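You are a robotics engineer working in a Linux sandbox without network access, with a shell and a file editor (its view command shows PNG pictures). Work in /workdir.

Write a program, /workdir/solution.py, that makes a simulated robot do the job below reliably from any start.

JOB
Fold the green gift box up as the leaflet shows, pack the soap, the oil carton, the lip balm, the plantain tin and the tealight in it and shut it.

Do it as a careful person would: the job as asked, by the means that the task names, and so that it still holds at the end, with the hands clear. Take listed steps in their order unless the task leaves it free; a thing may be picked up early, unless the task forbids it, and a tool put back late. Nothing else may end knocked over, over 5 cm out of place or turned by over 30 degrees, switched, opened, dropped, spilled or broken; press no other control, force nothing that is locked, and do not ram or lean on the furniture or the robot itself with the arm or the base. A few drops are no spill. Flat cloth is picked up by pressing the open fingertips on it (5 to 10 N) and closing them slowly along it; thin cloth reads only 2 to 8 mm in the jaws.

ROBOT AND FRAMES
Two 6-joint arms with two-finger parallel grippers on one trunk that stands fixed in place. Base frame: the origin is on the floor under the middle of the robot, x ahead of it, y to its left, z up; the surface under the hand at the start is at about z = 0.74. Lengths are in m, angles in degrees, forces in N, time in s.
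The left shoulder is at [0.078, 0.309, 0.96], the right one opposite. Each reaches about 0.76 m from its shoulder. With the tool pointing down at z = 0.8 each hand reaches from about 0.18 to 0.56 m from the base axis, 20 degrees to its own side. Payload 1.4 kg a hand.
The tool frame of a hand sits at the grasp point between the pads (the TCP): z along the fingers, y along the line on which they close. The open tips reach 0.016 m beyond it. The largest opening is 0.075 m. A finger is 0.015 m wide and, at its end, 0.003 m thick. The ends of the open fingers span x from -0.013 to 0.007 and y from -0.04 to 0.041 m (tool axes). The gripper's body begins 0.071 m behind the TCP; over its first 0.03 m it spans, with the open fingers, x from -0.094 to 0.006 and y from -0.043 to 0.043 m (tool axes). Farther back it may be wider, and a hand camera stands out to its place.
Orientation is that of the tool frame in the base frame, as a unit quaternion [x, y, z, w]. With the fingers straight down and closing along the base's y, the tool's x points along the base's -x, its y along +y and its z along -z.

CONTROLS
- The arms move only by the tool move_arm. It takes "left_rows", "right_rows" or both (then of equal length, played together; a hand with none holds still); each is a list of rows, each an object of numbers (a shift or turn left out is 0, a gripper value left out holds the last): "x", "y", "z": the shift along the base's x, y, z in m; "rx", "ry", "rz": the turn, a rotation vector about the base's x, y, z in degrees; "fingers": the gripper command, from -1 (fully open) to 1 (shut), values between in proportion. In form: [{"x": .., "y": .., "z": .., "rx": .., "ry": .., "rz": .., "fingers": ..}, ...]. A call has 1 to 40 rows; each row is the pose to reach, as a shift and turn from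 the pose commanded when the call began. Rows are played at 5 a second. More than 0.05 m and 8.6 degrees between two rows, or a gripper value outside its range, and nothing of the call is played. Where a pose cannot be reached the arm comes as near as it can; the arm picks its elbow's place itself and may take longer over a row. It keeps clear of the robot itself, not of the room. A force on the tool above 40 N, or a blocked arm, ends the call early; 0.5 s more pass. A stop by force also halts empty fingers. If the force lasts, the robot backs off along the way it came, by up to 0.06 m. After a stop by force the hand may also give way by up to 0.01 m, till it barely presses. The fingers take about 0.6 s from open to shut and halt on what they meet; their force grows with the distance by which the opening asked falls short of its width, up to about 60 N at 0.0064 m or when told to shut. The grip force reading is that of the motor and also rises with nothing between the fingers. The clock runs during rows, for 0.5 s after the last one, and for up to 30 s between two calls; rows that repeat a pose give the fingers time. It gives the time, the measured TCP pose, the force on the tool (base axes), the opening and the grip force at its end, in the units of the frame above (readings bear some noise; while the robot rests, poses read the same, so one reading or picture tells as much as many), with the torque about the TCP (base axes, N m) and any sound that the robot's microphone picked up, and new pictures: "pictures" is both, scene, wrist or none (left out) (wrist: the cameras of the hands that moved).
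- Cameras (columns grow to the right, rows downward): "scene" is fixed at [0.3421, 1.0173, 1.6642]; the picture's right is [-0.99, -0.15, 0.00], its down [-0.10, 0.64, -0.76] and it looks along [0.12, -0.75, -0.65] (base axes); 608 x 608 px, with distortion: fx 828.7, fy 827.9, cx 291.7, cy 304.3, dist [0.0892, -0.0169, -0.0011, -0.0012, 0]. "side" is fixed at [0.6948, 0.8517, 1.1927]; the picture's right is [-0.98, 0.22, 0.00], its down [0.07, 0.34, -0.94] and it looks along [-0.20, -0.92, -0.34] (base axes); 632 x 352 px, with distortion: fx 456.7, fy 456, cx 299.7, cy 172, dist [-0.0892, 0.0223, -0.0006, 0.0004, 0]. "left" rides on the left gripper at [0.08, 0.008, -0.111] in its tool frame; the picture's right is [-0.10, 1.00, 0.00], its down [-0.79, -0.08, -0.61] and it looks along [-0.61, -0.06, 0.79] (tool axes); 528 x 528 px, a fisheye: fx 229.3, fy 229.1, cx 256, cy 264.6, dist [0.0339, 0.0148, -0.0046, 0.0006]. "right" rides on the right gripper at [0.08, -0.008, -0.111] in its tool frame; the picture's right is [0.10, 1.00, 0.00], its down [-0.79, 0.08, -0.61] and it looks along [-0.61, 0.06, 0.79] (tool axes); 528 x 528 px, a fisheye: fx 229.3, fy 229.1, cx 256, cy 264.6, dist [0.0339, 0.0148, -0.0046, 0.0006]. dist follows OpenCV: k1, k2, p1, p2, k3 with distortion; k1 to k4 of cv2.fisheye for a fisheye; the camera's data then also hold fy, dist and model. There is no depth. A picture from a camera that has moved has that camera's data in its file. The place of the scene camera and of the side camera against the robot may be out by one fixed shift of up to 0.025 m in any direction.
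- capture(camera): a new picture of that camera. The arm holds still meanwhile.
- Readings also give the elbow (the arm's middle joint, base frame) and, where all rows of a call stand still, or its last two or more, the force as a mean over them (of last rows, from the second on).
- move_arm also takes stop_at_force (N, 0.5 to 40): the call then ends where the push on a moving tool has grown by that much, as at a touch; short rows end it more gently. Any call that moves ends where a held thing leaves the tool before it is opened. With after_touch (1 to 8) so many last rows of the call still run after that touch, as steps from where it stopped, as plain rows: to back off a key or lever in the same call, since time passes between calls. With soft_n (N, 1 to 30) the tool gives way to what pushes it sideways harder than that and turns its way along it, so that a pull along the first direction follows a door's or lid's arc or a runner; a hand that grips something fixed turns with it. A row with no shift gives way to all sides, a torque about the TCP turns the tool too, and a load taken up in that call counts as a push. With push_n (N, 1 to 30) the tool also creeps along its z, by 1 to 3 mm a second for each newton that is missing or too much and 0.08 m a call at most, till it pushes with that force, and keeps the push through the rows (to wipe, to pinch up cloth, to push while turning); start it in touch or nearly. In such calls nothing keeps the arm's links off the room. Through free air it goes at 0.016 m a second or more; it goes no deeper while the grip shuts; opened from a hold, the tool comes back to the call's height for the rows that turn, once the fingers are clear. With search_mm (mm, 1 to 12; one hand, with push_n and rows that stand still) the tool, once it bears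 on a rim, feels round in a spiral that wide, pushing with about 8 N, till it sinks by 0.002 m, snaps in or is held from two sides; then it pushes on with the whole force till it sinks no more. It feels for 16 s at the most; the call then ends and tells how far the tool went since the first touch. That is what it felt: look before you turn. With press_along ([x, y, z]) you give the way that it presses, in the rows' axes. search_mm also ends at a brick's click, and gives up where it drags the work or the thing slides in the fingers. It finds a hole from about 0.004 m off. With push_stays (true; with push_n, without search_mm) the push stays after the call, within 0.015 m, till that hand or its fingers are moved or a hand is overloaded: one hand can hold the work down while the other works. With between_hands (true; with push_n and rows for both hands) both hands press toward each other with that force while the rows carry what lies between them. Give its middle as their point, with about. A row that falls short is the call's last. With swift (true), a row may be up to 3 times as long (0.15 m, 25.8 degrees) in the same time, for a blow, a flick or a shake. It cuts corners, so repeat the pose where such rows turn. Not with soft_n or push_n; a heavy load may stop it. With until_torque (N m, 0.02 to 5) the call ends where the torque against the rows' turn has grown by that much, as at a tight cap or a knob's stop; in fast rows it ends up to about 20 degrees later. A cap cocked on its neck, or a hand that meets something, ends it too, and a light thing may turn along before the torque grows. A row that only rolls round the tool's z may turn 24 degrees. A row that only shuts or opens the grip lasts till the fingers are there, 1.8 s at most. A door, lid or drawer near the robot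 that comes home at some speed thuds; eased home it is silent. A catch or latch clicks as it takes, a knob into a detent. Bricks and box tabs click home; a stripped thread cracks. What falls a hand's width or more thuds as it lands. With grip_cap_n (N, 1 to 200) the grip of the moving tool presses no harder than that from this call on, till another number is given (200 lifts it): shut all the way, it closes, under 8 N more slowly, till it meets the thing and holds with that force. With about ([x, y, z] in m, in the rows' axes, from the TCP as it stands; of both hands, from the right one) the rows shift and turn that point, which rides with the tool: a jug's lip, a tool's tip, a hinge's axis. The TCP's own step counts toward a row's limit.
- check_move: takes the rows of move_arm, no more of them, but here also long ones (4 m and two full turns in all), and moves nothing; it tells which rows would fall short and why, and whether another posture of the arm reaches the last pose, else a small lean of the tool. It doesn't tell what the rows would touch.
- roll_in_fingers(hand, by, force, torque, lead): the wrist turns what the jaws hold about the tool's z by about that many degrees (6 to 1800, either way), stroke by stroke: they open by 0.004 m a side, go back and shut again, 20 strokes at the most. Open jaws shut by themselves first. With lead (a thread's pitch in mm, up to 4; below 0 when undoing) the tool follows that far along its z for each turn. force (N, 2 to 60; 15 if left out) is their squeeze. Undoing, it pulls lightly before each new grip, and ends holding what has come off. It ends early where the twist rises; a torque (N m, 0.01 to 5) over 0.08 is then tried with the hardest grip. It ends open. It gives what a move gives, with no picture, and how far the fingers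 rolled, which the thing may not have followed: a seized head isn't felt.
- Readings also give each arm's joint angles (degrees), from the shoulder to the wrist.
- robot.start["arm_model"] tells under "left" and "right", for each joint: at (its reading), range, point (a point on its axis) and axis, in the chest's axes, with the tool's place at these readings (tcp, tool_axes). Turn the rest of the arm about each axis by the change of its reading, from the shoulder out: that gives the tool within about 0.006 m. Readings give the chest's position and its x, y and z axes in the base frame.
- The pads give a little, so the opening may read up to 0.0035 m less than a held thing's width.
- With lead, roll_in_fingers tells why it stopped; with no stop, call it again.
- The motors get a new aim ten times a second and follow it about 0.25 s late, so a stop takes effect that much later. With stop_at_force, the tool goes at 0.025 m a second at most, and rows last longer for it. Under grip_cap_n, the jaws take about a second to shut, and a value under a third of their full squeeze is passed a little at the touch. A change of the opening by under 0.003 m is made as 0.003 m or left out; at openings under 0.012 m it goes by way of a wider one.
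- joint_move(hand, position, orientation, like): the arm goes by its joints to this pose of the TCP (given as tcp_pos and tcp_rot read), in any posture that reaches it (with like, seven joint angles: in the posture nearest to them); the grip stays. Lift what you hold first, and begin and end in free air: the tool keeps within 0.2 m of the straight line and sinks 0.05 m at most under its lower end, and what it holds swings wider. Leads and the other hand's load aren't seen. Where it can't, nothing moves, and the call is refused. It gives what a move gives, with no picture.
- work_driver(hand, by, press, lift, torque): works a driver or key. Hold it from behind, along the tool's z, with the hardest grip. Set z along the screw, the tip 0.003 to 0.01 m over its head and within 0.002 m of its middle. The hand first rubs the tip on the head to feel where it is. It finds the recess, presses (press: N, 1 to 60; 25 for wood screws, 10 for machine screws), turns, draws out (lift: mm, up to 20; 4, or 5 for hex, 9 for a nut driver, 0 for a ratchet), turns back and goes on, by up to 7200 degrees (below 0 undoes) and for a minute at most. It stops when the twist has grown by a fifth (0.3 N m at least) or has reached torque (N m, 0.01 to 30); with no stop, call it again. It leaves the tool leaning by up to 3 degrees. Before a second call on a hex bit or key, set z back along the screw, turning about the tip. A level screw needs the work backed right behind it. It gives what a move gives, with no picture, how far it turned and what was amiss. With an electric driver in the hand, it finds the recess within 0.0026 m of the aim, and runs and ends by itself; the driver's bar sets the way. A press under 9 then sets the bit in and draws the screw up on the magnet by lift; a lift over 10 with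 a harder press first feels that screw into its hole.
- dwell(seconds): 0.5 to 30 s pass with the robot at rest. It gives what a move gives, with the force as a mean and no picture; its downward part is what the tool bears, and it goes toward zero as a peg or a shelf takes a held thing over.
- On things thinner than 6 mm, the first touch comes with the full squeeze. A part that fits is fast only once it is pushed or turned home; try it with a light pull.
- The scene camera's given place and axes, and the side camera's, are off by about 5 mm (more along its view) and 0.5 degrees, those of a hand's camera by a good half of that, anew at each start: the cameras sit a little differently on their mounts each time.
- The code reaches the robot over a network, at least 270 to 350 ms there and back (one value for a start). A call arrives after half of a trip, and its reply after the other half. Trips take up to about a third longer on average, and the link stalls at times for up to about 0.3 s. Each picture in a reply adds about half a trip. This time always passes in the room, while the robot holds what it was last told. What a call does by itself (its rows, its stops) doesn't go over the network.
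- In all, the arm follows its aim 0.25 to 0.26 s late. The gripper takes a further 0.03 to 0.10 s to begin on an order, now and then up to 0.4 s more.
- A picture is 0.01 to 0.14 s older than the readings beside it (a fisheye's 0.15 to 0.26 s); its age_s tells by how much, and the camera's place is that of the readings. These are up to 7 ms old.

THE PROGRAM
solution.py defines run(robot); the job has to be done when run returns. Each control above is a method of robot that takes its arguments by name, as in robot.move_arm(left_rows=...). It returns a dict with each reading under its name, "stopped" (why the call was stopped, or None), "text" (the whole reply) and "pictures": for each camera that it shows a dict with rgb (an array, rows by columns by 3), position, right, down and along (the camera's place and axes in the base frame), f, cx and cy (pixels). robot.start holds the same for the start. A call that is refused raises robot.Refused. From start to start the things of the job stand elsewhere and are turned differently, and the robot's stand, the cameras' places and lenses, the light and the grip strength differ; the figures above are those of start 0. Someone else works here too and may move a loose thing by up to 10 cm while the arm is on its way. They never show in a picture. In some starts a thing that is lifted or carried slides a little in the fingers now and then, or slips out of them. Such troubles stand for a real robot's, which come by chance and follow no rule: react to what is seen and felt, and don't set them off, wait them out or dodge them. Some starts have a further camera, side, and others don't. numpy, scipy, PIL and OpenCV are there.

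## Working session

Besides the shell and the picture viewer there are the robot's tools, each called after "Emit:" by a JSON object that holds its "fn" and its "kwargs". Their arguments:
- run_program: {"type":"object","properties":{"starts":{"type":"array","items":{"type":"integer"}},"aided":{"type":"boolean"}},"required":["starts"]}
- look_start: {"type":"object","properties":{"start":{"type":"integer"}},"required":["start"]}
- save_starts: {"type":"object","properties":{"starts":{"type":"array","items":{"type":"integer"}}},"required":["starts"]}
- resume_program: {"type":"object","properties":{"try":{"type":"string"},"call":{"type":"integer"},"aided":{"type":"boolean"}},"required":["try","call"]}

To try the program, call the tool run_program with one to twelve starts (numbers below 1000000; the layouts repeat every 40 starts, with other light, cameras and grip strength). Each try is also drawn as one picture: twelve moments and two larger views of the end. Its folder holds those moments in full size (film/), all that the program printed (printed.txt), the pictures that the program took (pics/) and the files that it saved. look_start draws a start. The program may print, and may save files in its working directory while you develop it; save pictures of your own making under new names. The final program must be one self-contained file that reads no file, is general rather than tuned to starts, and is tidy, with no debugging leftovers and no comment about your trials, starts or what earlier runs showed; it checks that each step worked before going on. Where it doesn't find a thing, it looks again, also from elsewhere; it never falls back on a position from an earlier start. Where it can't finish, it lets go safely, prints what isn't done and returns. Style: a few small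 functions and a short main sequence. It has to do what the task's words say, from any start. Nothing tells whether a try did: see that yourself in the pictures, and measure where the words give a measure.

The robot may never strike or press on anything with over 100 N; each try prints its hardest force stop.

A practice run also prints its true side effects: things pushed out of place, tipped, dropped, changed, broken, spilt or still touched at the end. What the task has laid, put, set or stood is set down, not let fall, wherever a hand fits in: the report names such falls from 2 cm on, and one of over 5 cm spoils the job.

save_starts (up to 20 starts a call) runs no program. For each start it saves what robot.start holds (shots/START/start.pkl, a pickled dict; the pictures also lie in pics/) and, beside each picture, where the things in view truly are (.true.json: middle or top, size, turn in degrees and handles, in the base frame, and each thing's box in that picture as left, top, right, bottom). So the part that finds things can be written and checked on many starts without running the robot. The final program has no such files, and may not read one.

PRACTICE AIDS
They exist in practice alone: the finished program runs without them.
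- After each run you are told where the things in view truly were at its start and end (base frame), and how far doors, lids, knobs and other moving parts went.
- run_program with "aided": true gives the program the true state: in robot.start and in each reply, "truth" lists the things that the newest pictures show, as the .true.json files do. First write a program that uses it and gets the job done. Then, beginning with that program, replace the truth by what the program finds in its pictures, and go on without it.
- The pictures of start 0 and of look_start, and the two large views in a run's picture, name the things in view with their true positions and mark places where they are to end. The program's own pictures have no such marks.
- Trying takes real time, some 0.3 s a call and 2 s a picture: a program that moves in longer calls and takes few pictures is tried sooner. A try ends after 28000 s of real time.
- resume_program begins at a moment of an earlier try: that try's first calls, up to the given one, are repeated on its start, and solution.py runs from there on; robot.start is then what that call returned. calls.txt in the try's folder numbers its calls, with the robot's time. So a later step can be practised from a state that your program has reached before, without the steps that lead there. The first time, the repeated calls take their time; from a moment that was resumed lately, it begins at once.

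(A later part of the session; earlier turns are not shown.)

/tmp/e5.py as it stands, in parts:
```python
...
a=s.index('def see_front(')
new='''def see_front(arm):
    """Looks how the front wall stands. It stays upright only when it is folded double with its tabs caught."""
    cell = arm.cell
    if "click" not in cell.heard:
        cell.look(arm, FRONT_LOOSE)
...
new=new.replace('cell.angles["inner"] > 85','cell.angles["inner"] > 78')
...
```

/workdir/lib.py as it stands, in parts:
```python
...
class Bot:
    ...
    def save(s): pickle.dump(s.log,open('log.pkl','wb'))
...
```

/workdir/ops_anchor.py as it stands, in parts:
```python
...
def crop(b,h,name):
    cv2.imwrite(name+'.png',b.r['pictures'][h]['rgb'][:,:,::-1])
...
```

View /workdir/runs/106_start215/film.png

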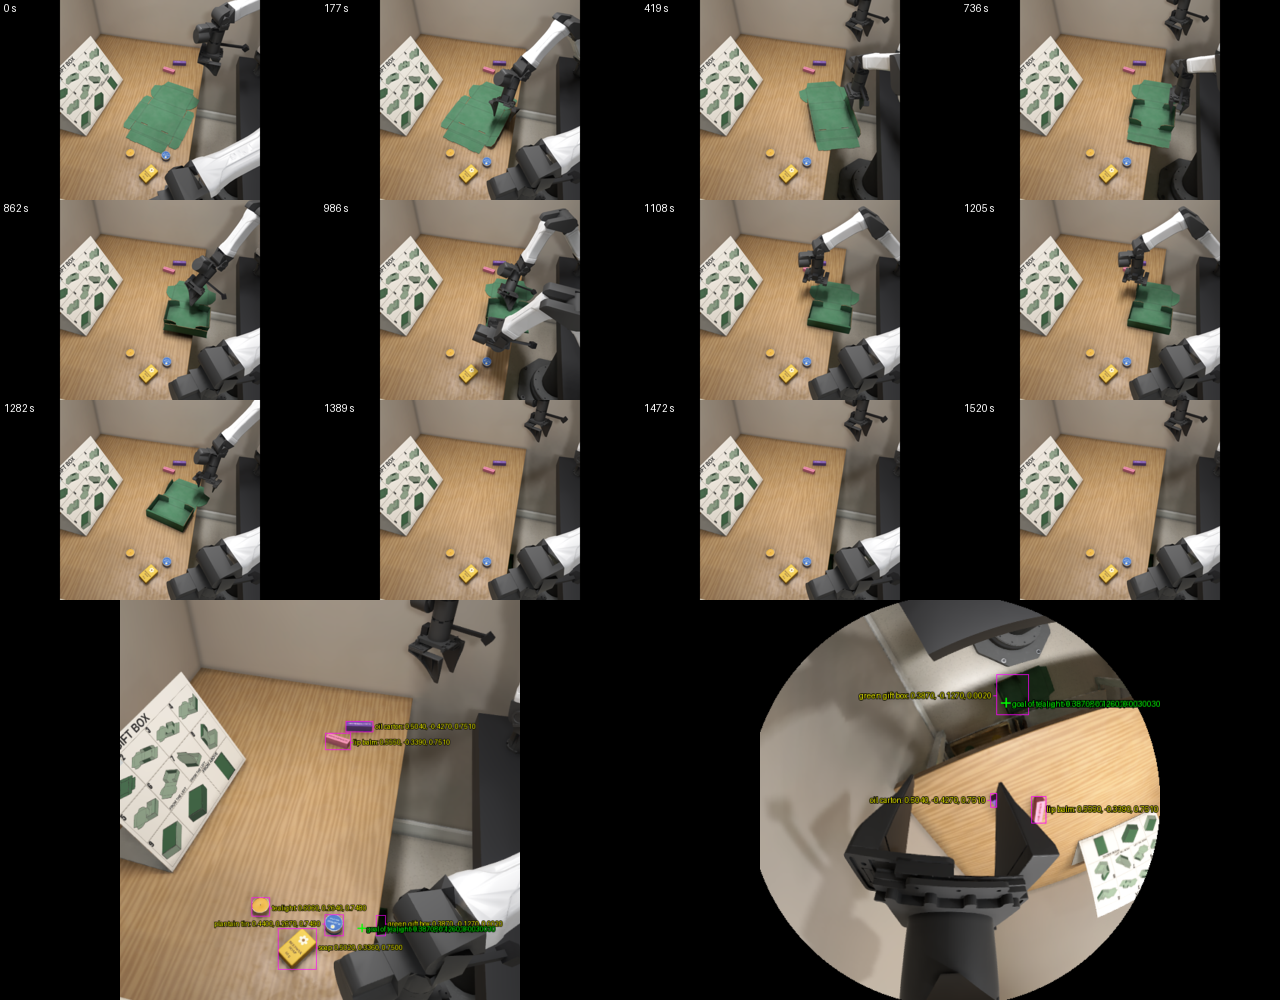

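View /workdir/runs/106_start233/film.png

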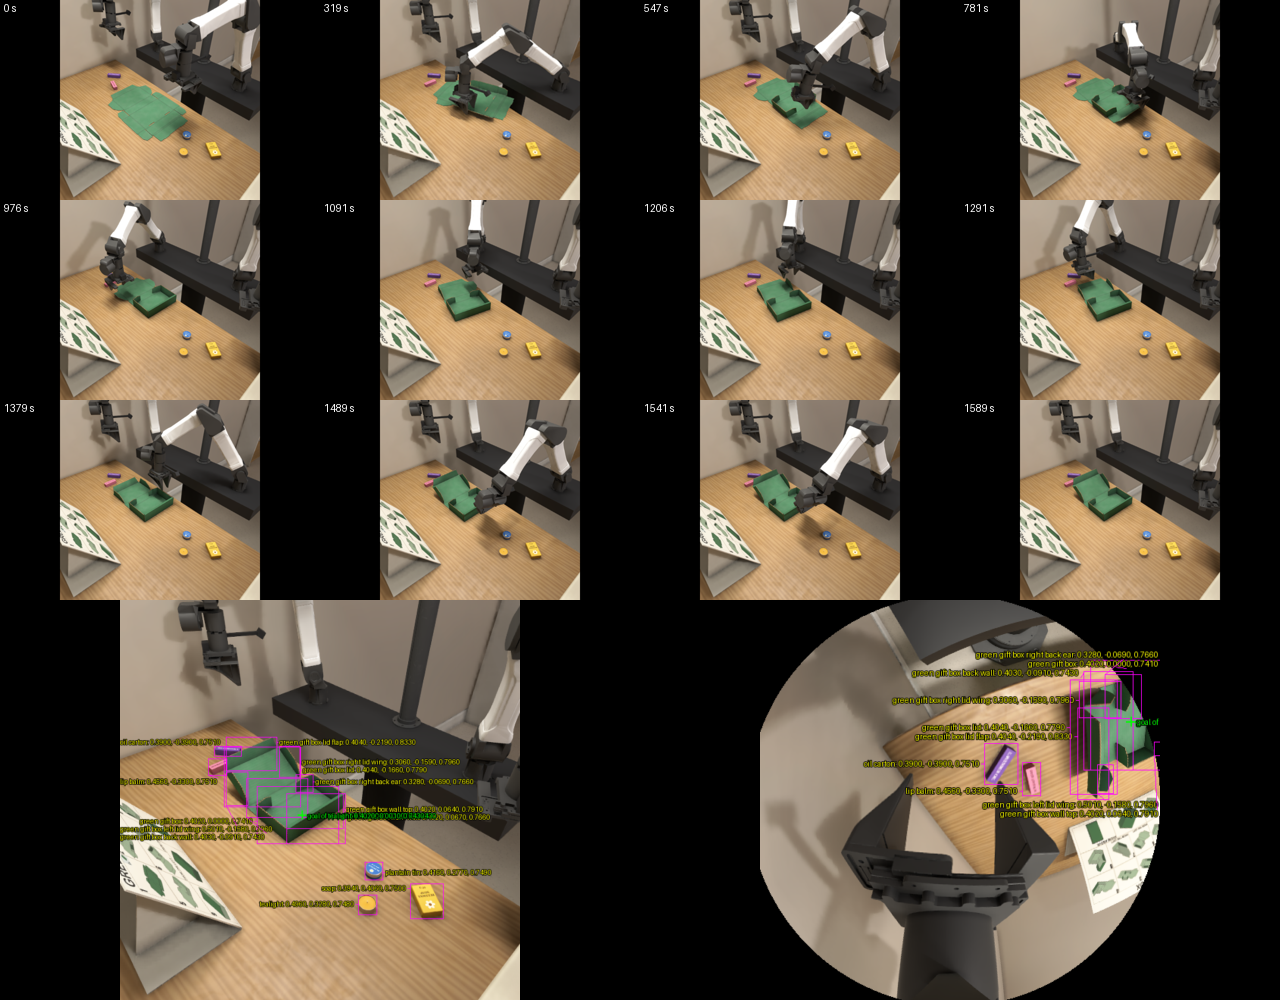

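View /workdir/runs/106_start214/film.png

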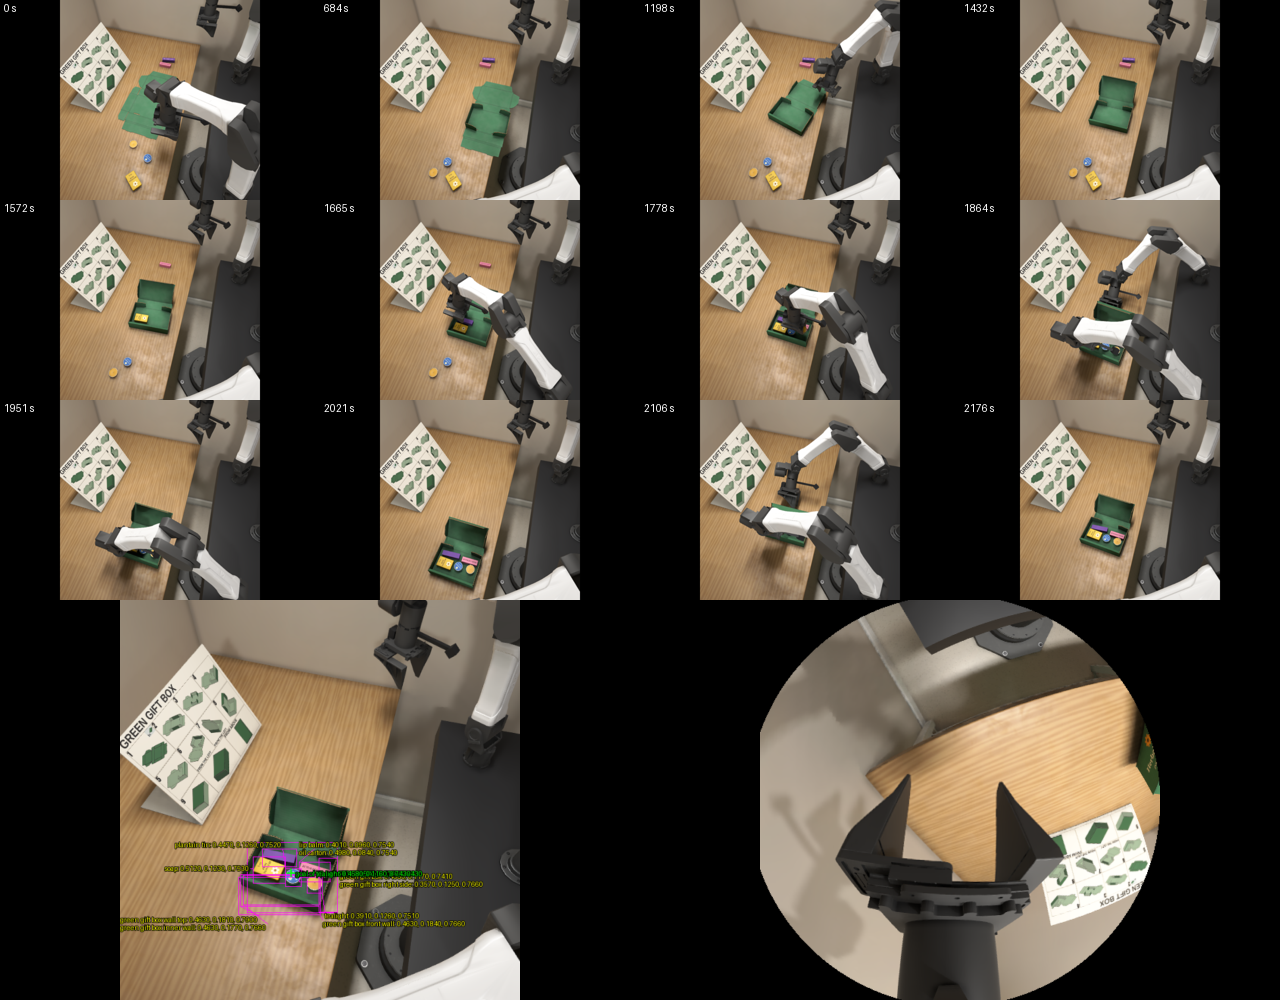

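```bash
cd /workdir; cat src/5_fold.py
```

```text
# ---------------------------------------------------------------- folding

# How far a panel reaches from its crease, how far from the crease's middle it may be worked, the tool's leans.
SIZES = {"side": (47.6, 40, (45, 36)), "wing": (40, 8, (45, 36)), "flap": (37.4, 60, (45, 36)),
         "top": (54, 20, (55, 46))}
GENTLE_STROKES = 15  # after so many strokes at one panel, firm ones are tried too
# The panel that is pinched to lead a wall up, the crease before it, where, what that opens to, the forces
# across and along the wall, how far to swing, and how far the wall has to stay up.
Lead = namedtuple("Lead", "end joint v opened forces swings stays")
LEADS = {"front": Lead("inner", "top", 148, 36, (5, 0), (70, 62), 27),
         "back": Lead("flap", "flap", -258, 52, (2, 4), (58, 52), 13)}
FRONT_LOOSE = choices({"front": range(35, 95, 6), "top": (65, 85), "inner": range(0, 70, 11)})
FLOOR_SPOTS = {"front": [(-50, -30), (0, -30), (50, -30)], "back": [(-40, 0), (0, 0), (40, 0), (0, 15)]}


def approach(arm, way):
    """Goes to a way above the work and looks from there whether the box is still where it was."""
    planned = arm.cell.spot
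    arm.travel(way)
    arm.cell.look(arm)
    if (abs(arm.cell.spot - planned) > [25, 25, 8]).any():
        raise Blocked("the box has moved")


def until(done, tries, complaint=None, loose=()):
    """Makes a step repeat till it is done. After a mishap the hands back off and the loose panels are looked at."""
    def repeated(step):
        def run_step(cell, *what):
            for _ in range(tries):
                if done(cell, *what):
                    return
                try:
                    step(cell, *what)
                except Blocked:
                    cell.back_off(*loose)
            if complaint and not done(cell, *what):
                raise Failed(complaint.format(*what))
        return run_step
    return repeated


def pin(cell, hold, force):
    """Sets the shut fingers on the blank and presses it down."""
    arm, (spot, R) = cell.arms[hold.hand], hold.style
    approach(arm, pointing(carry(cell.box(), [*spot, 80]), R))
    arm.move(*[pointing(carry(cell.box(), [*spot, CARD + z]), R, press) for z, press in
               ((30, 0), (20, 0), (12, 0), (7, 0), (3, 0), (0, 0), (0, 2), (0, 5), (0, 9), (0, force))])


def fold_of(cell, name):
    """A panel's angle; two creases that bend as one are taken together."""
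    return cell.angles[name] + cell.angles.get({"top": "inner", "back": "lid"}.get(name), 0)


def is_flat(cell, name):
    return fold_of(cell, name) < 9


def strokes(cell, name):
    """The stances for the next stroke at a panel, best first."""
    panel, (length, span, leans), options = PANELS[name], SIZES[name.split()[-1]], []
    sway_cost = 0.5 if is_flat(cell, name) and "far" in name else 0.2
    for (hand, flip, sway), aside, lean in product(stances(), np.linspace(-span, span, 5 if span > 30 else 3), leans):
        spot = panel.hinge + rz(panel.out)[:2, 1] * aside
        at = in_plane(cell.box(), spot, panel.out, flip, sway)
        if is_flat(cell, name):
            ways = [at(-16, CARD, min(lean, 45), OPEN), *[at(length + 6, z, -9, length + 16, OUTER) for z in (0, 20)]]
        else:
            ways = [at(-0.7 * length, CARD, a, width) for a, width in ((lean, OPEN), (lean, 15), (0, OPEN))]
        overhang = max(0, cell.table_edge + 20 * abs(sin(panel.out)) - carry(at(-25, 0, 0, 0).pose, TIP)[0])
        cost = sway_cost * abs(sway) + 0.06 * abs(aside) + 0.9 * (leans[0] - lean) + overhang
        options.append(Option(hand, ways + [at(-25, 65, 0, OPEN)], cost, ((tuple(spot), panel.out, flip, sway), lean)))
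    return ranked(options, obstacles(cell, [name]))


def prise(arm, at, length, lean, play, firm):
    """Starts a flat panel: one fingertip pins the blank, the other nips the panel's edge and tips it up.

    The fingertips may slide together by play and no more. A firm stroke nips harder just before the crease yields.
    """
    width, edge = length + 16, length - 3
    level, anchor = -atan(CARD, width), edge - width
    arm.move(*[at(length + 6, z, -9, width, OUTER) for z in (20, 8)], step=12)
    arm.settle()
    arm.move(*[at(length + 6, z, -9, width, OUTER, outer=(0, press)) for z, press in ((4, 0), (0, 0), (0, 3))],
             *[at(x, 0, -9, width, OUTER, outer=(-2, 3)) for x in (length + 3, length, edge)],
             *[at(edge, 0, a, width, OUTER, outer=(0, 3)) for a in (-6, level)],
             at(edge, 0, level, width, OUTER, (0, 9.5), (0, 13)))
    arm.way = arm.way._replace(width=0)
    arm.move(at(anchor, CARD, level, width, INNER, (0, 9.5), (0, 13), ask=0), wait=1, cap=8)
    stages = [(np.linspace(level, lean, 8), 17, 8, 1)]
    if firm:
        stages, play = [((level, 4, 11), 17, 8, 0), ((11,), 23, 12, 3), ((17, 23, 29, 35), 24, 12, 1)], play - 1.5
    for leans, press, cap, wait in stages:
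        if arm.width() < width - play:
            arm.way = arm.way._replace(width=arm.width() + 4)
            arm.move(at(anchor, 20, 0, width))
            raise Blocked("a fingertip has slid")
        arm.move(*[at(anchor, CARD, a, width - 2 * (a > level), inner=(0, press), ask=0) for a in leans],
                 turn=8, wait=wait, cap=cap)
    arm.way = arm.way._replace(width=arm.width())
    return anchor, leans[-1]


def set_anchor(arm, at, anchor, width, height):
    arm.move(*[at(anchor + out, z, 0, width) for out, z in ((9, height + 20), (9, height + 10), (9, 13), (0, 11))],
             step=12)
    arm.settle()
    arm.move(at(anchor, 7, 0, width), *[at(anchor, CARD, 0, width, inner=(0, press)) for press in (0, 2, 19)])


def squash(arm, at, length, angle, lean, most):
    """Bends a started panel to most: one fingertip pins the blank, the other finger rolls the panel over."""
    height, inset = length * sin(angle), min(69 - length * cos(angle), 1.15 * length)
    hold, anchor, path = 12 if most > 145 and angle > 30 else 0.5, -inset, []
    set_anchor(arm, at, anchor, min(OPEN, inset + length * cos(angle) + 12), height)
    inward = (at(0, 0, 0, 0).pose - at(1, 0, 0, 0).pose)[:3, 3]
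    inset -= np.clip(arm.miss(arm.way.pose) @ inward, 0, 10)
    for a in np.linspace(0, lean, 8):
        ahead = min(np.degrees(np.arcsin(min((height + inset * sin(a)) / length, 1))), most - a)
        path.append((a, inset * cos(a) + length * cos(ahead) - 3))
        if a + ahead >= most:
            break
    else:
        while -length * cos(most) > inset + (length * sin(most) - CARD / 2) * sin(a) / cos(a) - 1:
            most -= 1
        narrowest = (inset * sin(most) + CARD / 2) / sin(most - a)
        path += [(a, width) for width in np.linspace(path[-1][1], narrowest, 7)[1:]]
    arm.move(*[at(anchor, CARD, a, width, inner=(0, 19)) for a, width in path], turn=8, wait=2, cap=10)
    arm.cell.call("dwell", seconds=hold)
    return anchor, a


def stroke(arm, name, at, lean, most, firm):
    """Bends a panel further, lets go and looks how it stays."""
    cell, length = arm.cell, SIZES[name.split()[-1]][0]
    try:
        if is_flat(cell, name):
            anchor, lean = prise(arm, at, length, min(lean, 45), 12 if name == "top" else OPEN, firm)
        else:
            anchor, lean = squash(arm, at, length, fold_of(cell, name), lean, most)
        arm.move(at(anchor, CARD, lean, OPEN, inner=(0, 12)), at(anchor, CARD, lean - 8, OPEN, inner=(0, 4)),
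                 at(anchor, 8, 0.45 * lean, OPEN), at(anchor, 20, 0.2 * lean, OPEN), turn=8)
    except Blocked:
        arm.move(arm.way._replace(width=OPEN))
    arm.move(at(-25, length + 20, 0, OPEN), turn=8)
    ears = [ear for ear, panel in PANELS.items() if panel.parent == name and ear.endswith(" ear")]
    cell.look(arm, choices({name: ANY_ANGLE}), *[choices({ear: range(-30, 7, 3)}) for ear in ears])


def crease(cell, name, rest, most, station):
    """Creases a panel with one hand until it stays at rest, or nearly so stroke after stroke.

    A stance that has been used thrice gives way to the next best.
    """
    used, before = [], []

    def is_creased(cell):
        return fold_of(cell, name) >= rest - min(4, sum(angle > rest - 6 for angle in before))

    @until(is_creased, 150, f"the {name} is not creased")
    def next_stroke(cell):
        found = strokes(cell, name)
        if handles(cell) and (not found or found[0][0] < 18):
            slide(cell, station)
            found = strokes(cell, name)
        if not found:
            raise Failed(f"the {name} is out of reach")
        keys = [(is_flat(cell, name), option.hand, *option.style) for _, option, _ in found]
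        key = keys[np.argmax([score - 5 * (used.count(key) // 3) for (score, _, _), key in zip(found, keys)])]
        arm, stance, lean = cell.arms[key[1]], *key[2:]
        above = in_plane(cell.box(), *stance)(-25, 70, 0, OPEN)
        if (abs(between(arm.way.pose, above.pose)) > [40, 40, 40, 5, 5, 8]).any():
            cell.arms[-arm.hand].park()
            approach(arm, above)
        further, firm = 4 * sum(angle > 35 for angle in before), len(used) >= GENTLE_STROKES and len(used) % 3 > 0
        used.append(key)
        before.append(fold_of(cell, name))
        stroke(arm, name, in_plane(cell.box(), *stance), lean, min(165, most + further), firm)

    next_stroke(cell)


def handles(cell):
    return [side for side in ("near side", "far side") if cell.angles[side] > 55]


def slide_way(cell, spot, style, height, width):
    side, flip, sway = style
    at = in_plane(on_table(*spot), PANELS[side].hinge, PANELS[side].out, flip, sway)
    return at(15 * cos(cell.angles[side]), height, 0, width, 0)


@until(lambda cell, goal: (abs(cell.spot - goal) < [10, 15, 4]).all(), 3)
def slide(cell, goal):
    """Takes the box by a raised side and slides it to a goal."""
    found = ranked(Option(hand, [slide_way(cell, spot, style, z, 30) for z in (25, 80) for spot in (cell.spot, goal)],
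                          0.3 * abs(sway), style)
                   for side in handles(cell)
                   for hand, flip, sway in stances(range(-20, 21, 10)) for style in [(side, flip, sway)])
    if not found:
        raise Failed("the box is out of reach")
    arm, style = cell.arms[found[0][1].hand], found[0][1].style
    cell.arms[-arm.hand].park()
    approach(arm, slide_way(cell, cell.spot, style, 75, 40))
    arm.move(*[slide_way(cell, cell.spot, style, 22, width) for width in (40, 12, 0)], step=12, wait=1, cap=45)
    arm.move(slide_way(cell, goal, style, 24, 0), step=8, turn=3, wait=1, cap=45)
    arm.settle(cap=45)
    arm.move(*[slide_way(cell, goal, style, z, width) for z, width in ((23, 15), (23, 30), (75, 40))], step=12)
    cell.spot = np.array(goal, float)
    cell.look(arm)


def work_with_hold(cell, options, spots, force, what):
    """Pins the blank at one of some spots for the best option that allows it. Returns the working arm and its style."""
    cell.park()
    _, work, hold = best_pair(cell, options, spots)
    if not work:
        raise Failed(f"the {what} is out of reach")
    pin(cell, hold, force)
    return cell.arms[work.hand], work.style


def swing_options(ways, styles):
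    return [Option(hand, [*down[:2], *swing[::-3], up[-1]], cost, style)
            for cost, style in styles for down, swing, up in [ways(*style)] for hand in NAME]


def swing_panel(cell, ways, styles, spots, force, what):
    """Pinches a panel and swings it while the other hand pins the blank. Returns the arm and whether it held on."""
    arm, style = work_with_hold(cell, swing_options(ways, styles), spots, force, what)
    approach(arm, ways(*style)[0][0])
    down, swing, up = ways(*style)
    arm.move(*down[1:], step=12, wait=1, cap=15)
    arm.move(*swing, step=15, turn=8, wait=8, cap=15)
    held = arm.width() > 1.2
    arm.move(*up, step=12, turn=8, cap=15)
    return arm, held


def ear_ways(cell, name, flip, skew, start):
    """The ways to pinch an ear from above, to swing it well past square, and to let it go."""
    side = PANELS[name].parent
    u, v = np.sign(PANELS[name].hinge) * (abs(np.array(PANELS[name].hinge)) + [28, 36])
    grasp = on_panel(cell.box(), name, (u, v), PANELS[side].out + 180 + skew, flip)

    def at(angle, width=0, back=0):
        return grasp({name: angle, side: 84}, width, back)

    offset = (grasp(cell.angles, 0).pose - at(start).pose)[:3, 3]
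    down = [Way(pose(share * offset) @ at(start, 0, back).pose, width)
            for share, width, back in ((1, 55, 45), (1, 55, 0), (0.6, 25, 0), (0, 12, 0), (0, 0, 0))]
    return down, [at(a) for a in np.linspace(start, 150, 12)[1:]], [at(120), at(100, 4), at(90, 20), at(90, 20, 45)]


@until(lambda cell, name, station: cell.angles[name] >= 68, 4, "the {} is not turned in")
def turn_ear(cell, name, station):
    slide(cell, station)
    styles = [(0.2 * abs(skew) + 0.3 * turned, (flip, skew, cell.angles[name] + turned))
              for flip, skew, turned in product((1, -1), range(-20, 21, 10), (0, 10, 20, 30))]
    spots = list(product((-50, 0, 50), (-140, -180) if "front" in name else (105, 140)))
    arm, held = swing_panel(cell, partial(ear_ways, cell, name), styles, spots, 14, name)
    cell.look(arm, choices({name: range(74, 91, 2) if held else ANY_ANGLE}))
    cell.park()


def lead_ways(cell, wall, flip, sway, most):
    """The ways to pinch the raised end of the front or the back, to lead its wall up by it, and to let it go."""
    end, joint, v, opened, forces, *_ = LEADS[wall]
    grasp = on_panel(cell.box(), end, (0, v), PANELS[end].out + 180 + sway, flip)
    start, bent = cell.angles[wall], fold_of(cell, joint)

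    def at(angle, bent, share=0, width=0, away=0):
        way = grasp({wall: angle, joint: bent, "lid": cell.angles["lid"] + (angle - start) / 8}, width, away)
        force = cell.box()[:3, :3] @ rx(np.sign(v) * angle) @ [0, np.sign(v) * forces[1], forces[0]]
        return way._replace(load=push(way.pose[:3, :3] @ [0, 0, 40], share * force))

    rest, stays = 0.6 * (most - 14), (bent + opened) / 2 + 5
    return ([at(start, bent, 0, width, away) for width, away in ((40, 45), (40, 0), (12, 0), (0, 0))],
            [at(start + k * (most - start), bent + k * (opened - bent), 0.3 + 0.7 * k)
             for k in np.linspace(0, 1, 9)[1:]],
            [at(most - 15, opened + 10, 0.5), at(rest, stays), at(rest, stays, 0, 30), at(rest, stays, 0, 30, 45)])


@until(lambda cell, wall, station: fold_of(cell, wall) >= LEADS[wall].stays, 3, "the {} wall is not up")
def raise_wall(cell, wall, station):
    slide(cell, station)
    styles = [(0.3 * abs(sway) + 0.4 * (70 - most), (flip, sway, most))
              for flip, sway, most in product((1, -1), range(-20, 21, 10), LEADS[wall].swings)]
    arm, _ = swing_panel(cell, partial(lead_ways, cell, wall), styles, FLOOR_SPOTS[wall], 18, f"{wall} wall")
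    if wall == "front":
        cell.look(arm, choices({"front": range(0, 61, 5), "top": range(35, 81, 5)}))
    else:
        cell.look(arm, choices({"back": range(0, 41, 3), "lid": range(0, 25, 4)}), choices({"flap": range(30, 90, 3)}))
    cell.park()


def roll_ways(cell, u, flip, sway):
    """Ways that push the front wall up from outside, and ways that roll the inner wall over it."""
    at = in_plane(cell.box(), (u, 0), 90, flip, sway)

    def raising(angle, force=0, out=0, width=74):
        v = 66.5 + 36 * cos(angle) + CARD / 2 * sin(angle) + out
        z = CARD / 2 * (1 - cos(angle)) + 36 * sin(angle)
        return at(v, z, -54, width, OUTER, outer=(-force * sin(angle), -0.5 * force * cos(angle)))

    def rolling(angle, inward=0, down=0, squeeze=0):
        top, height = np.interp(angle, [0, 105, 180], [0, 98, 98]), np.interp(angle, [100, 135, 165], [36, 24, 14])
        v = 66.5 - 6.9 * sin(top) - 37 * sin(angle) + CARD / 2 * cos(angle) - 67.9
        z = 50.4 + 6.9 * cos(top) + 37 * cos(angle) + CARD / 2 * sin(angle) - height
        return at(67.9, height, -atan(z, -v), np.hypot(v, z) - squeeze, OUTER, outer=(-inward, down))

    return at, raising, rolling


def roll_options(cell):
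    return [Option(hand, [raising(35, out=20), raising(90), rolling(95), rolling(150)],
                   0.4 * abs(sway) + 0.1 * abs(u), (u, flip, sway))
            for (hand, flip, sway), u in product(stances(range(-20, 21, 10)), (-20, 0, 20))
            for _, raising, rolling in [roll_ways(cell, u, flip, sway)]]


def roll_front(cell):
    """Rolls the front wall over the ears and squeezes it. Returns the arm that did it."""
    arm, style = work_with_hold(cell, roll_options(cell), FLOOR_SPOTS["front"], 18, "front wall")
    start = cell.angles["front"]
    approach(arm, backed(roll_ways(cell, *style)[1](start, out=16), 55))
    at, raising, rolling = roll_ways(cell, *style)
    arm.move(raising(start, out=16), step=10)
    arm.settle()
    up = [raising(angle, force) for angle, force in ((45, 1), (56, 3), (66, 4), (75, 5), (83, 6)) if angle > start]
    with suppress(Blocked):
        arm.guide(*up, raising(88, 6), raising(90, 6, width=55), rolling(62, 6), rolling(78, 6, 1), rolling(92, 5, 3),
                  rolling(104, 3, 5), rolling(116, 2, 6, 1), rolling(128, 3, 6, 1), rolling(140, 4, 6, 1),
                  rolling(150, 4, 5, 1), rolling(160, 3, 4, 1), cap=30)
        arm.move(at(68, 14, 0, 20, OUTER, outer=(0, 3), ask=0), wait=4, cap=45)
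        arm.move(*[at(68, 14, -a, width, OUTER, outer=(0, 3), ask=0)
                   for a, width in ((5, 20), (10, 19), (5, 12), (0, 10))], turn=3, wait=3, cap=45)
        for cap in (14, 9, 5):  # the tabs can drop into their slots only under a light squeeze
            if "click" not in cell.heard:
                arm.move(*[at(68, 14, -a, width, OUTER, outer=(0, 3), ask=0) for a, width in ((6, 11), (0, 10))],
                         turn=3, wait=6, cap=cap)
    arm.move(at(78, 14, 0, 30, OUTER), wait=2)
    arm.move(at(78, 30, 0, 60, OUTER), at(78, 85, -20, 74, OUTER), step=15)
    return arm


def press_ridge(cell):
    """Presses the folded front wall down with the fingertips across its ridge. Returns the arm that did it."""
    def ways(flip, sway):
        at = in_plane(cell.box(), (0, 62), 0, flip, sway)
        return [at(0, z, 0, 40, 0, (0, f), (0, f)) for z, f in ((105, 0), (64, 0), (55, 0), (54, 4), (53, 11))]

    found = ranked(Option(hand, ways(flip, sway), abs(sway), (flip, sway))
                   for hand, flip, sway in stances((-10, 0, 10)))
    if not found:
        raise Blocked("the front wall is out of reach")
    arm, style = cell.arms[found[0][1].hand], found[0][1].style
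    approach(arm, ways(*style)[0])
    high, near, *down = ways(*style)
    arm.move(near, step=15)
    arm.settle()
    arm.move(*down, step=5, wait=4)
    arm.rise()
    arm.move(high)
    return arm


def see_front(arm):
    """Looks how the front wall stands. It stays upright only when it is folded double with its tabs caught."""
    cell = arm.cell
    if "click" not in cell.heard:
        cell.look(arm, FRONT_LOOSE)
    if "click" in cell.heard or cell.angles["front"] > 63:
        cell.angles.update(front=90, top=85, inner=95)
        cell.look(arm)
    cell.park()


def is_folded(cell):
    return cell.angles["inner"] > 78


@until(lambda cell: is_folded(cell) and "click" in cell.heard, 7, "the front wall is not locked", [FRONT_LOOSE])
def lock_front(cell):
    """Folds the front wall double and brings it down till its tabs click into the floor."""
    see_front(roll_front(cell))
    if is_folded(cell) and "click" not in cell.heard:
        see_front(press_ridge(cell))
```

```bash
cd /workdir; sed -n '1,3p' runs/106_start233/calls.txt | cut -c1-400; tail -62 runs/106_start233/calls.txt | cut -c1-260; ls runs/106_start233/pics | tail -8
```

```text
1 3.7 s move_arm
2 5.9 s move_arm
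3 6.2 s capture
649 1440.8 s move_arm
650 1443.2 s move_arm
651 1447.5 s move_arm
652 1449.2 s move_arm
653 1451.0 s move_arm
654 1452.8 s move_arm
655 1454.6 s move_arm
656 1456.4 s move_arm
657 1458.3 s move_arm
658 1460.1 s move_arm
659 1461.9 s move_arm
660 1468.7 s dwell
661 1472.2 s move_arm
662 1476.0 s move_arm
663 1478.8 s move_arm
664 1482.6 s move_arm
665 1482.9 s capture
666 1487.5 s move_arm
667 1488.8 s dwell
668 1489.0 s capture
669 1489.5 s capture
670 1492.1 s move_arm
671 1493.3 s move_arm
672 1495.7 s move_arm
673 1499.9 s move_arm
674 1501.5 s move_arm
675 1503.3 s move_arm
676 1505.1 s move_arm
677 1506.9 s move_arm
678 1508.7 s move_arm
679 1510.5 s move_arm
680 1512.2 s move_arm
681 1514.1 s move_arm
682 1520.9 s dwell
683 1524.3 s move_arm
684 1528.1 s move_arm
685 1530.9 s move_arm
686 1534.7 s move_arm
687 1535.0 s capture
688 1539.8 s move_arm
689 1541.1 s dwell
690 1541.3 s capture
691 1541.8 s capture
692 1544.5 s move_arm
693 1545.7 s move_arm
694 1548.1 s move_arm
695 1552.3 s move_arm
696 1553.9 s move_arm
697 1555.7 s move_arm
698 1557.5 s move_arm
699 1559.3 s move_arm
700 1561.1 s move_arm
701 1562.9 s move_arm
702 1564.7 s move_arm
703 1566.5 s move_arm
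704 1573.2 s dwell
705 1576.7 s move_arm
706 1580.5 s move_arm
707 1583.3 s move_arm
708 1587.1 s move_arm
709 1587.4 s capture
710 1588.6 s capture
717_scene.json
717_scene.png
718_left.json
718_left.png
736_scene.json
736_scene.png
737_scene.json
737_scene.png
```

```bash
cd /workdir; cat src/3_arms.py
```

```text
# ---------------------------------------------------------------- moving

OPEN = 75.0
FRICTION = np.array([0.45, 1.3, 0.9, 0.65, 0.55, 0.7])  # how far each joint trails its aim
STIFFNESS = np.radians([80, 80, 80, 30, 10, 10]) * 1000  # N mm a degree

# A true pose of the tool, the opening to ask for, and the force and moment to put on the work.
Way = namedtuple("Way", "pose width load", defaults=[np.zeros(6)])


def push(lever, force):
    return np.r_[force, np.cross(lever, force)]


def lifted(way, height):
    return way._replace(pose=pose([0, 0, height]) @ way.pose)


def backed(way, distance):
    return way._replace(pose=way.pose @ pose([0, 0, -distance]))


class Arm:
    """One arm, moved so as to make up for its soft joints and its false readings."""

    def __init__(self, cell, hand):
        self.cell, self.hand, self.name = cell, hand, NAME[hand]
        self.sent = self.reading()
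        self.way = Way(self.sent, OPEN)
        self.error, self.shift, self.lead, self.adrift = np.zeros(6), np.eye(4), np.zeros(6), False
        picture = Picture(cell.reply["pictures"][self.name])
        self.mount = camera_mount(picture, np.linalg.inv(self.sent) @ picture.pose, self.width())

    def reading(self):
        position, turn = (self.cell.reply[f"{self.name}_tcp_{what}"] for what in ("pos", "rot"))
        return pose(1000 * np.array(position), Rotation.from_quat(turn).as_matrix())

    def width(self):
        return 1000 * self.cell.reply[self.name + "_width"]

    def joints(self):
        return joints_for(self.hand, self.reading())[0]

    def where(self):
        return self.shift @ tool_at(self.hand, self.joints() + self.error)

    def joints_at(self, T):
        """What the joints read when the tool is truly at T."""
        return joints_for(self.hand, np.linalg.inv(self.shift) @ T)[0] - self.error

    def miss(self, T):
        """What the fingertips lack to be where pose T has them."""
        return carry(T, TIP) - carry(self.where(), TIP)

    def move(self, *ways, step=30, turn=6, wait=0, cap=200):
        rows, before = [], self.joints_at(self.way.pose)
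        for way in ways:
            last = self.way
            least = 1 + max(np.linalg.norm((way.load - last.load)[:3]) / 4, abs(way.width - last.width) / 30)
            poses = line(last.pose, way.pose, step, turn, least)
            for k, T in enumerate(poses, 1):
                share, q = k / len(poses), self.joints_at(T)
                self.lead, before = np.clip(self.lead + 6 * (q - before), -FRICTION, FRICTION), q
                give = torques(self.hand, q, last.load + share * (way.load - last.load)) / STIFFNESS
                aim = np.clip(q + give + self.lead, LOWEST + 4, HIGHEST - 4)
                rows.append((tool_at(self.hand, aim), last.width + share * (way.width - last.width)))
            self.way = way
        self.play(rows + rows[-1:] * wait, cap)

    def settle(self, cap=200):
        """Corrects what is left between the pose and its aim."""
        if np.linalg.norm(self.miss(self.way.pose)) > 1.2:
            q = self.joints()
            short = self.joints_at(self.way.pose) - q
            ahead = joints_for(self.hand, self.sent)[0] - q
            further = short + np.sign(short) * np.maximum(0.9 * FRICTION, ahead * np.sign(short))
            ahead = np.where(abs(short) > 0.08, further, ahead)
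            self.lead = np.clip(ahead - short, -FRICTION, FRICTION)
            aim = np.clip(q + ahead, LOWEST + 4, HIGHEST - 4)
            self.play([(tool_at(self.hand, aim), self.way.width)] * 2, cap)

    def guide(self, *ways, extra=(0, 0, 0), cap=200, limit=np.inf):
        """Goes through the ways one by one, adding what the fingertips lag behind. Returns that extra."""
        for way in ways:
            self.move(way._replace(pose=pose(extra) @ way.pose), step=10, wait=1, cap=cap)
            if np.linalg.norm(self.miss(way.pose)) > limit:
                raise Blocked("the hand is held up")
            extra = extra + 0.5 * self.miss(way.pose)
            extra *= min(1, 20 / np.linalg.norm(extra))
        return extra

    def row(self, T, width):
        six = between(self.sent, T) / [1000, 1000, 1000, 1, 1, 1]
        fingers = np.clip(1 - 2 * width / OPEN, -1, 1)
        return dict(zip(("x", "y", "z", "rx", "ry", "rz", "fingers"), map(float, (*six, fingers))))

    def meets_body(self, way):
        """Whether the robot would keep off a way as too near itself."""
        path = np.linspace(self.joints(), self.joints_at(pose([-8, 0, 0]) @ way.pose), 12)[1:]
        rows = [self.row(tool_at(self.hand, q), OPEN) for q in path]
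        return "body" in self.cell.call("check_move", **{self.name + "_rows": rows})["text"]

    def play(self, aims, cap=200):
        """Sends aims as rows. After a stop because card slid out of the fingers they go on, each time further ahead."""
        again = 2
        while aims:
            starts = [self.sent] + [T for T, _ in aims]
            aims = [(T, width) for start, (end, width) in zip(starts, aims) for T in line(start, end, 48, 8.3)]
            rows = [self.row(*aim) for aim in aims[:40]]
            reply = self.cell.call("move_arm", **{self.name + "_rows": rows}, grip_cap_n=cap, pictures="none")
            self.sent, done = aims[len(rows) - 1][0], len(rows)
            short = [float(m) for m in re.findall(r"short by ([\d.]+) m", reply["text"])]
            self.adrift |= bool(short)
            if reply["stopped"] or max(short, default=0) > 0.025:
                row = re.search(r"row (\d+)", reply["stopped"] or "")
                self.after_stop()
                if "held thing" not in (reply["stopped"] or ""):
                    self.way, self.lead = Way(self.where(), self.width()), np.zeros(6)
                    raise Blocked(reply["stopped"] or "out of reach")
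                done, again = max(0, min(int(row.group(1)) if row else done, done) - again), again - 1
                aims[done:done + 1] = [(T, width) for end, width in aims[done:done + 1]
                                       for T in line(self.sent, end, 48, 8, 4)]
            aims = aims[done:]

    def after_stop(self):
        """A stop leaves both arms aiming where they stand, so one that was pressing presses anew."""
        other = self.cell.arms[-self.hand]
        pressing = other.sent
        for arm in (self, other):
            arm.sent, arm.adrift = arm.reading(), True
        if other.way.load.any():
            other.play([(T, other.way.width) for T in line(other.sent, pressing, 15, 4)])

    def realign(self):
        """In free air after a stop, tells the robot the aim outright."""
        if self.adrift:
            try:
                self.cell.call("joint_move", hand=self.name, position=(self.sent[:3, 3] / 1000).tolist(),
                               orientation=Rotation.from_matrix(self.sent[:3, :3]).as_quat().tolist())
                self.adrift = False
            except self.cell.robot.Refused:
                pass

    def travel(self, way, cap=200):
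        """Goes up, over everything on the table, and down to a way. At long reach the tool leans outward on its way."""
        def over(T, leans=12):
            points = carry(T, hand_points(max(way.width, self.way.width)))
            apart = np.linalg.norm(points[:, None, :2] - edges[:, :2], axis=2)
            clear = np.maximum((edges[:, 2] - np.maximum(apart - 70, 0)).max(1), TABLE + 50) + 25
            high = pose([0, 0, max(0, *(clear - points[:, 2]))]) @ T
            q = joints_for(self.hand, high)[0]
            if leans and (q[3] > HIGHEST[3] - 8 or q[2] < 30):
                heading = rz(self.hand * q[0])
                return over(pose(T[:3, 3], heading @ ry(-3) @ heading.T @ T[:3, :3]), leans - 1)
            return high

        edges = self.cell.edges()[::2]
        first, last = (joints_for(self.hand, over(T))[0] for T in (self.way.pose, way.pose))
        path = [over(tool_at(self.hand, q)) for q in np.linspace(first, last, int(abs(last - first).max() / 5) + 2)]
        self.move(Way(path[0], self.way.width), *[Way(T, way.width) for T in path[1:]], way, step=45, turn=8, cap=cap)

    def park(self):
        home = Way(pose([280, -450 * self.hand, 960], rz(-30 * self.hand) @ DOWN), OPEN)
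        if np.linalg.norm(between(self.way.pose, home.pose)) > 1:
            self.travel(home)
        self.realign()

    def rise(self):
        """Takes the weight off and leaves upward."""
        free = Way(self.way.pose, self.way.width)
        self.move(*[lifted(free, z) for z in (0, 5, 12, 25, 60)])


# ---------------------------------------------------------------- the robot and what it knows

ANY_ANGLE = range(-2, 132, 2)
SURE = 80  # so many edge points have to bear out a fit
JOINT_ERROR = [0.7, 0.8, 1.3, 2.3, 2.3, 2.5]


def choices(ranges):
    """All ways to give some panels one angle each from their ranges."""
    return [dict(zip(ranges, values)) for values in product(*ranges.values())]


class Cell:
    """The robot with its beliefs: the box's place and angles, the scene camera's and the joints' errors."""

    def __init__(self, robot):
        self.robot, self.reply, self.heard = robot, robot.start, ""
        self.gains = {camera: white_balance(Picture(robot.start["pictures"][camera]))
                      for camera in ("scene", *NAME.values())}
        self.arms = {hand: Arm(self, hand) for hand in NAME}
        self.angles = dict.fromkeys(list(PANELS)[1:], 0.0)
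        self.spot = np.array([420.0, 0, 0])
        self.errors = np.zeros(18)
        self.errors_cov = np.diag(np.r_[[12] * 3, [0.4] * 3, JOINT_ERROR, JOINT_ERROR] ** 2)
        self.things, self.table_edge, self.done = [], 0, []

    def call(self, control, **arguments):
        reply = getattr(self.robot, control)(**arguments)
        self.reply = {**self.reply, **reply}
        self.heard += " ".join(re.findall(r"heard.*", reply["text"]))
        return reply

    def capture(self, camera):
        return Picture(self.call("capture", camera=camera)["pictures"][camera], self.gains[camera])

    def box(self):
        return on_table(*self.spot)

    def edges(self, without=()):
        """Points on the panels' edges, in the base frame."""
        pick = ~np.isin(EDGE_PANEL, with_children(without))
        return place(self.box() @ panel_poses(self.angles), EDGE_PANEL[pick], EDGE[pick])

    def park(self):
        for arm in sorted(self.arms.values(), key=lambda arm: arm.way.load.any()):
            if arm.way.load.any():
                arm.rise()
            arm.park()

    def back_off(self, *loose):
        """Lets go with both hands, clears the work and looks."""
        for arm in sorted(self.arms.values(), key=lambda arm: arm.way.load.any()):
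            for _ in range(3 * (arm.way.pose[2, 3] < TABLE + 170)):
                with suppress(Blocked):
                    arm.move(arm.way._replace(width=min(OPEN, arm.width() + 15) * (not arm.way.load.any())))
                    arm.rise()
                    break
            arm.realign()
        self.park()
        self.look(None, *loose)

    def look(self, arm=None, *loose, guesses=({},)):
        """Finds the box anew with the scene camera and with an arm's own.

        Each of loose holds choices of angles for panels that may have turned, to be told apart by their faces.
        Guesses, the likeliest first, are such choices to be told apart by their edges.
        Returns the pictures, each with its camera's true pose.
        """
        if arm:
            arm.realign()
            self.call("dwell", seconds=0.5)
        pictures = [self.capture("scene")] + ([self.capture(arm.name)] if arm else [])
        joints = arm.joints() if arm else None
        own = slice(12, 18) if arm and arm.hand == RIGHT else slice(6, 12)

        def cameras(x):
            found = [pictures[0].pose @ nudge(x[:6])]
            if arm:
                found.append(base_shift(arm.hand, x[own]) @ tool_at(arm.hand, joints + x[own] + x[18:24]) @ arm.mount)
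            return found

        def views(x):
            return np.linalg.inv(cameras(x)) @ on_table(*x[24:27])

        def fit(start, angles, free, panels, reaches):
            lying = panel_poses(angles)[1:, 2, 2] > cos(2)
            cov = np.diag(np.r_[np.zeros(18), [0.6] * 6, 15, 15, 5, np.where(lying, 0.3, 2.5)] ** 2)
            cov[:18, :18] = self.errors_cov
            return fit_edges(pictures, lambda x: views(x)[:, None] @ panel_poses(dict(zip(angles, x[27:]))),
                             np.r_[self.errors, np.zeros(6), start[24:27], list(angles.values())], cov,
                             np.r_[start[:27], list(angles.values())], free, panels, reaches)

        def find(spots):
            angles = dict(self.angles)
            x = max((fit(np.r_[self.errors, np.zeros(6), spot], angles, np.r_[:6, 24:27], still,
                         np.c_[[12, 12, 8, 5, 3, 2]]) for spot in spots), key=lambda result: result[2])[0]
            x = fit(x, angles, np.r_[:6, own, 18:27], still, [(2, reach) for reach in (25, 18, 12, 7, 4, 3)])[0]
            for group in loose:
                angles.update(best_angles(pictures, views(x), angles, group))
            fits = [fit(x, {**angles, **guess}, np.r_[:6, own, 18:len(x)], list(INDEX.values()),
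                        ((3, 5), (2, 3), (2, 2))) for guess in guesses]
            x, cov, support = fits[np.argmax([sum(support) - 4 * rank for rank, (_, _, support) in enumerate(fits)])]
            return sum(support), x, cov

        moving = with_children([name for group in (*loose, guesses) for name in group[0]])
        still = [k for k in INDEX.values() if k not in moving]
        greenest = best_place(pictures[0], pictures[0].pose @ nudge(self.errors[:6]), self.angles, still, self.spot)
        self.support, x, cov = find([self.spot, greenest])
        if self.support < SURE:
            self.support, x, cov = find(self.spot + np.mgrid[-90:91:30, -90:91:30, -12:13:12].reshape(3, -1).T)
        if self.support < SURE and arm:
            raise Blocked("the box is not to be seen")
        self.errors, self.errors_cov, self.spot = x[:18], cov[:18, :18], x[24:27]
        self.angles = dict(zip(self.angles, x[27:]))
        if arm:
            arm.error, arm.shift = x[own] + x[18:24], base_shift(arm.hand, x[own])
        return list(zip(pictures, cameras(x)))
```

```bash
cd /workdir; ls runs/106_start233/pics/*.png | tail -26 | xargs -n1 basename | tr '\n' ' '; echo; awk '$2>1290 && $2<1445' runs/106_start233/calls.txt | tr '\n' ';' | sed 's/ s move_arm//g'; echo; cat > /tmp/mont.py <<'E'
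import sys
from PIL import Image, ImageDraw
def mont(files,out,crop=None,cols=4,size=400):
    ims=[]
    for f in files:
        im=Image.open(f).convert('RGB')
        if crop and 'scene' in f or crop and 'film/' in f: im=im.crop(crop)
        im=im.resize((size,size),Image.LANCZOS); ImageDraw.Draw(im).text((3,3),f.split('/')[-1],fill=(255,255,0)); ims.append(im)
    W=Image.new('RGB',(cols*size,((len(ims)+cols-1)//cols)*size))
    for i,im in enumerate(ims): W.paste(im,((i%cols)*size,(i//cols)*size))
    W.save(out)
E
python3 -c "
import sys,glob; sys.path.insert(0,'/tmp'); from mont import mont
f=sorted(glob.glob('runs/106_start233/pics/*.png'))[-22:-6]
mont(f,'/tmp/a.png',(110,200,370,460))
"
```

```text
624_scene.png 625_right.png 628_scene.png 629_right.png 638_scene.png 639_right.png 643_scene.png 644_left.png 650_scene.png 651_left.png 655_scene.png 656_left.png 660_scene.png 661_right.png 666_scene.png 667_right.png 673_scene.png 674_left.png 692_scene.png 695_scene.png 696_left.png 714_scene.png 717_scene.png 718_left.png 736_scene.png 737_scene.png 
576 1290.6 s dwell;577 1290.9 s capture;578 1291.4 s capture;579 1295.1;580 1296.3;581 1299.7;582 1305.7;583 1308.5;584 1311.3;585 1312.5;586 1313.8 s dwell;587 1314.1 s capture;588 1314.6 s capture;589 1318.5;590 1319.7;591 1322.1;592 1326.1;593 1327.4 s dwell;594 1330.2;595 1331.4;596 1332.7 s dwell;597 1333.0 s capture;598 1333.4 s capture;599 1336.8;600 1338.1 s dwell;601 1338.4 s capture;602 1338.9 s capture;603 1342.0;604 1343.2;605 1345.6;606 1348.1;607 1349.4 s dwell;608 1352.0;609 1353.2;610 1354.5 s dwell;611 1354.7 s capture;612 1355.2 s capture;613 1359.9;614 1364.8;615 1366.0 s dwell;616 1366.3 s capture;617 1366.8 s capture;618 1371.4;619 1373.8;620 1374.9;621 1377.3;622 1378.6 s dwell;623 1378.9 s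 capture;624 1379.3 s capture;625 1385.2;626 1389.9;627 1391.2 s dwell;628 1391.5 s capture;629 1392.0 s capture;630 1396.3;631 1399.1;632 1400.4 s dwell;633 1400.8 s capture;634 1401.2 s capture;635 1407.3;636 1412.9;637 1417.3;638 1418.6 s dwell;639 1418.9 s capture;640 1419.4 s capture;641 1423.8;642 1426.6;643 1431.2;644 1434.9;645 1436.2 s dwell;646 1436.5 s capture;647 1437.0 s capture;648 1439.6;649 1440.8;650 1443.2;
```

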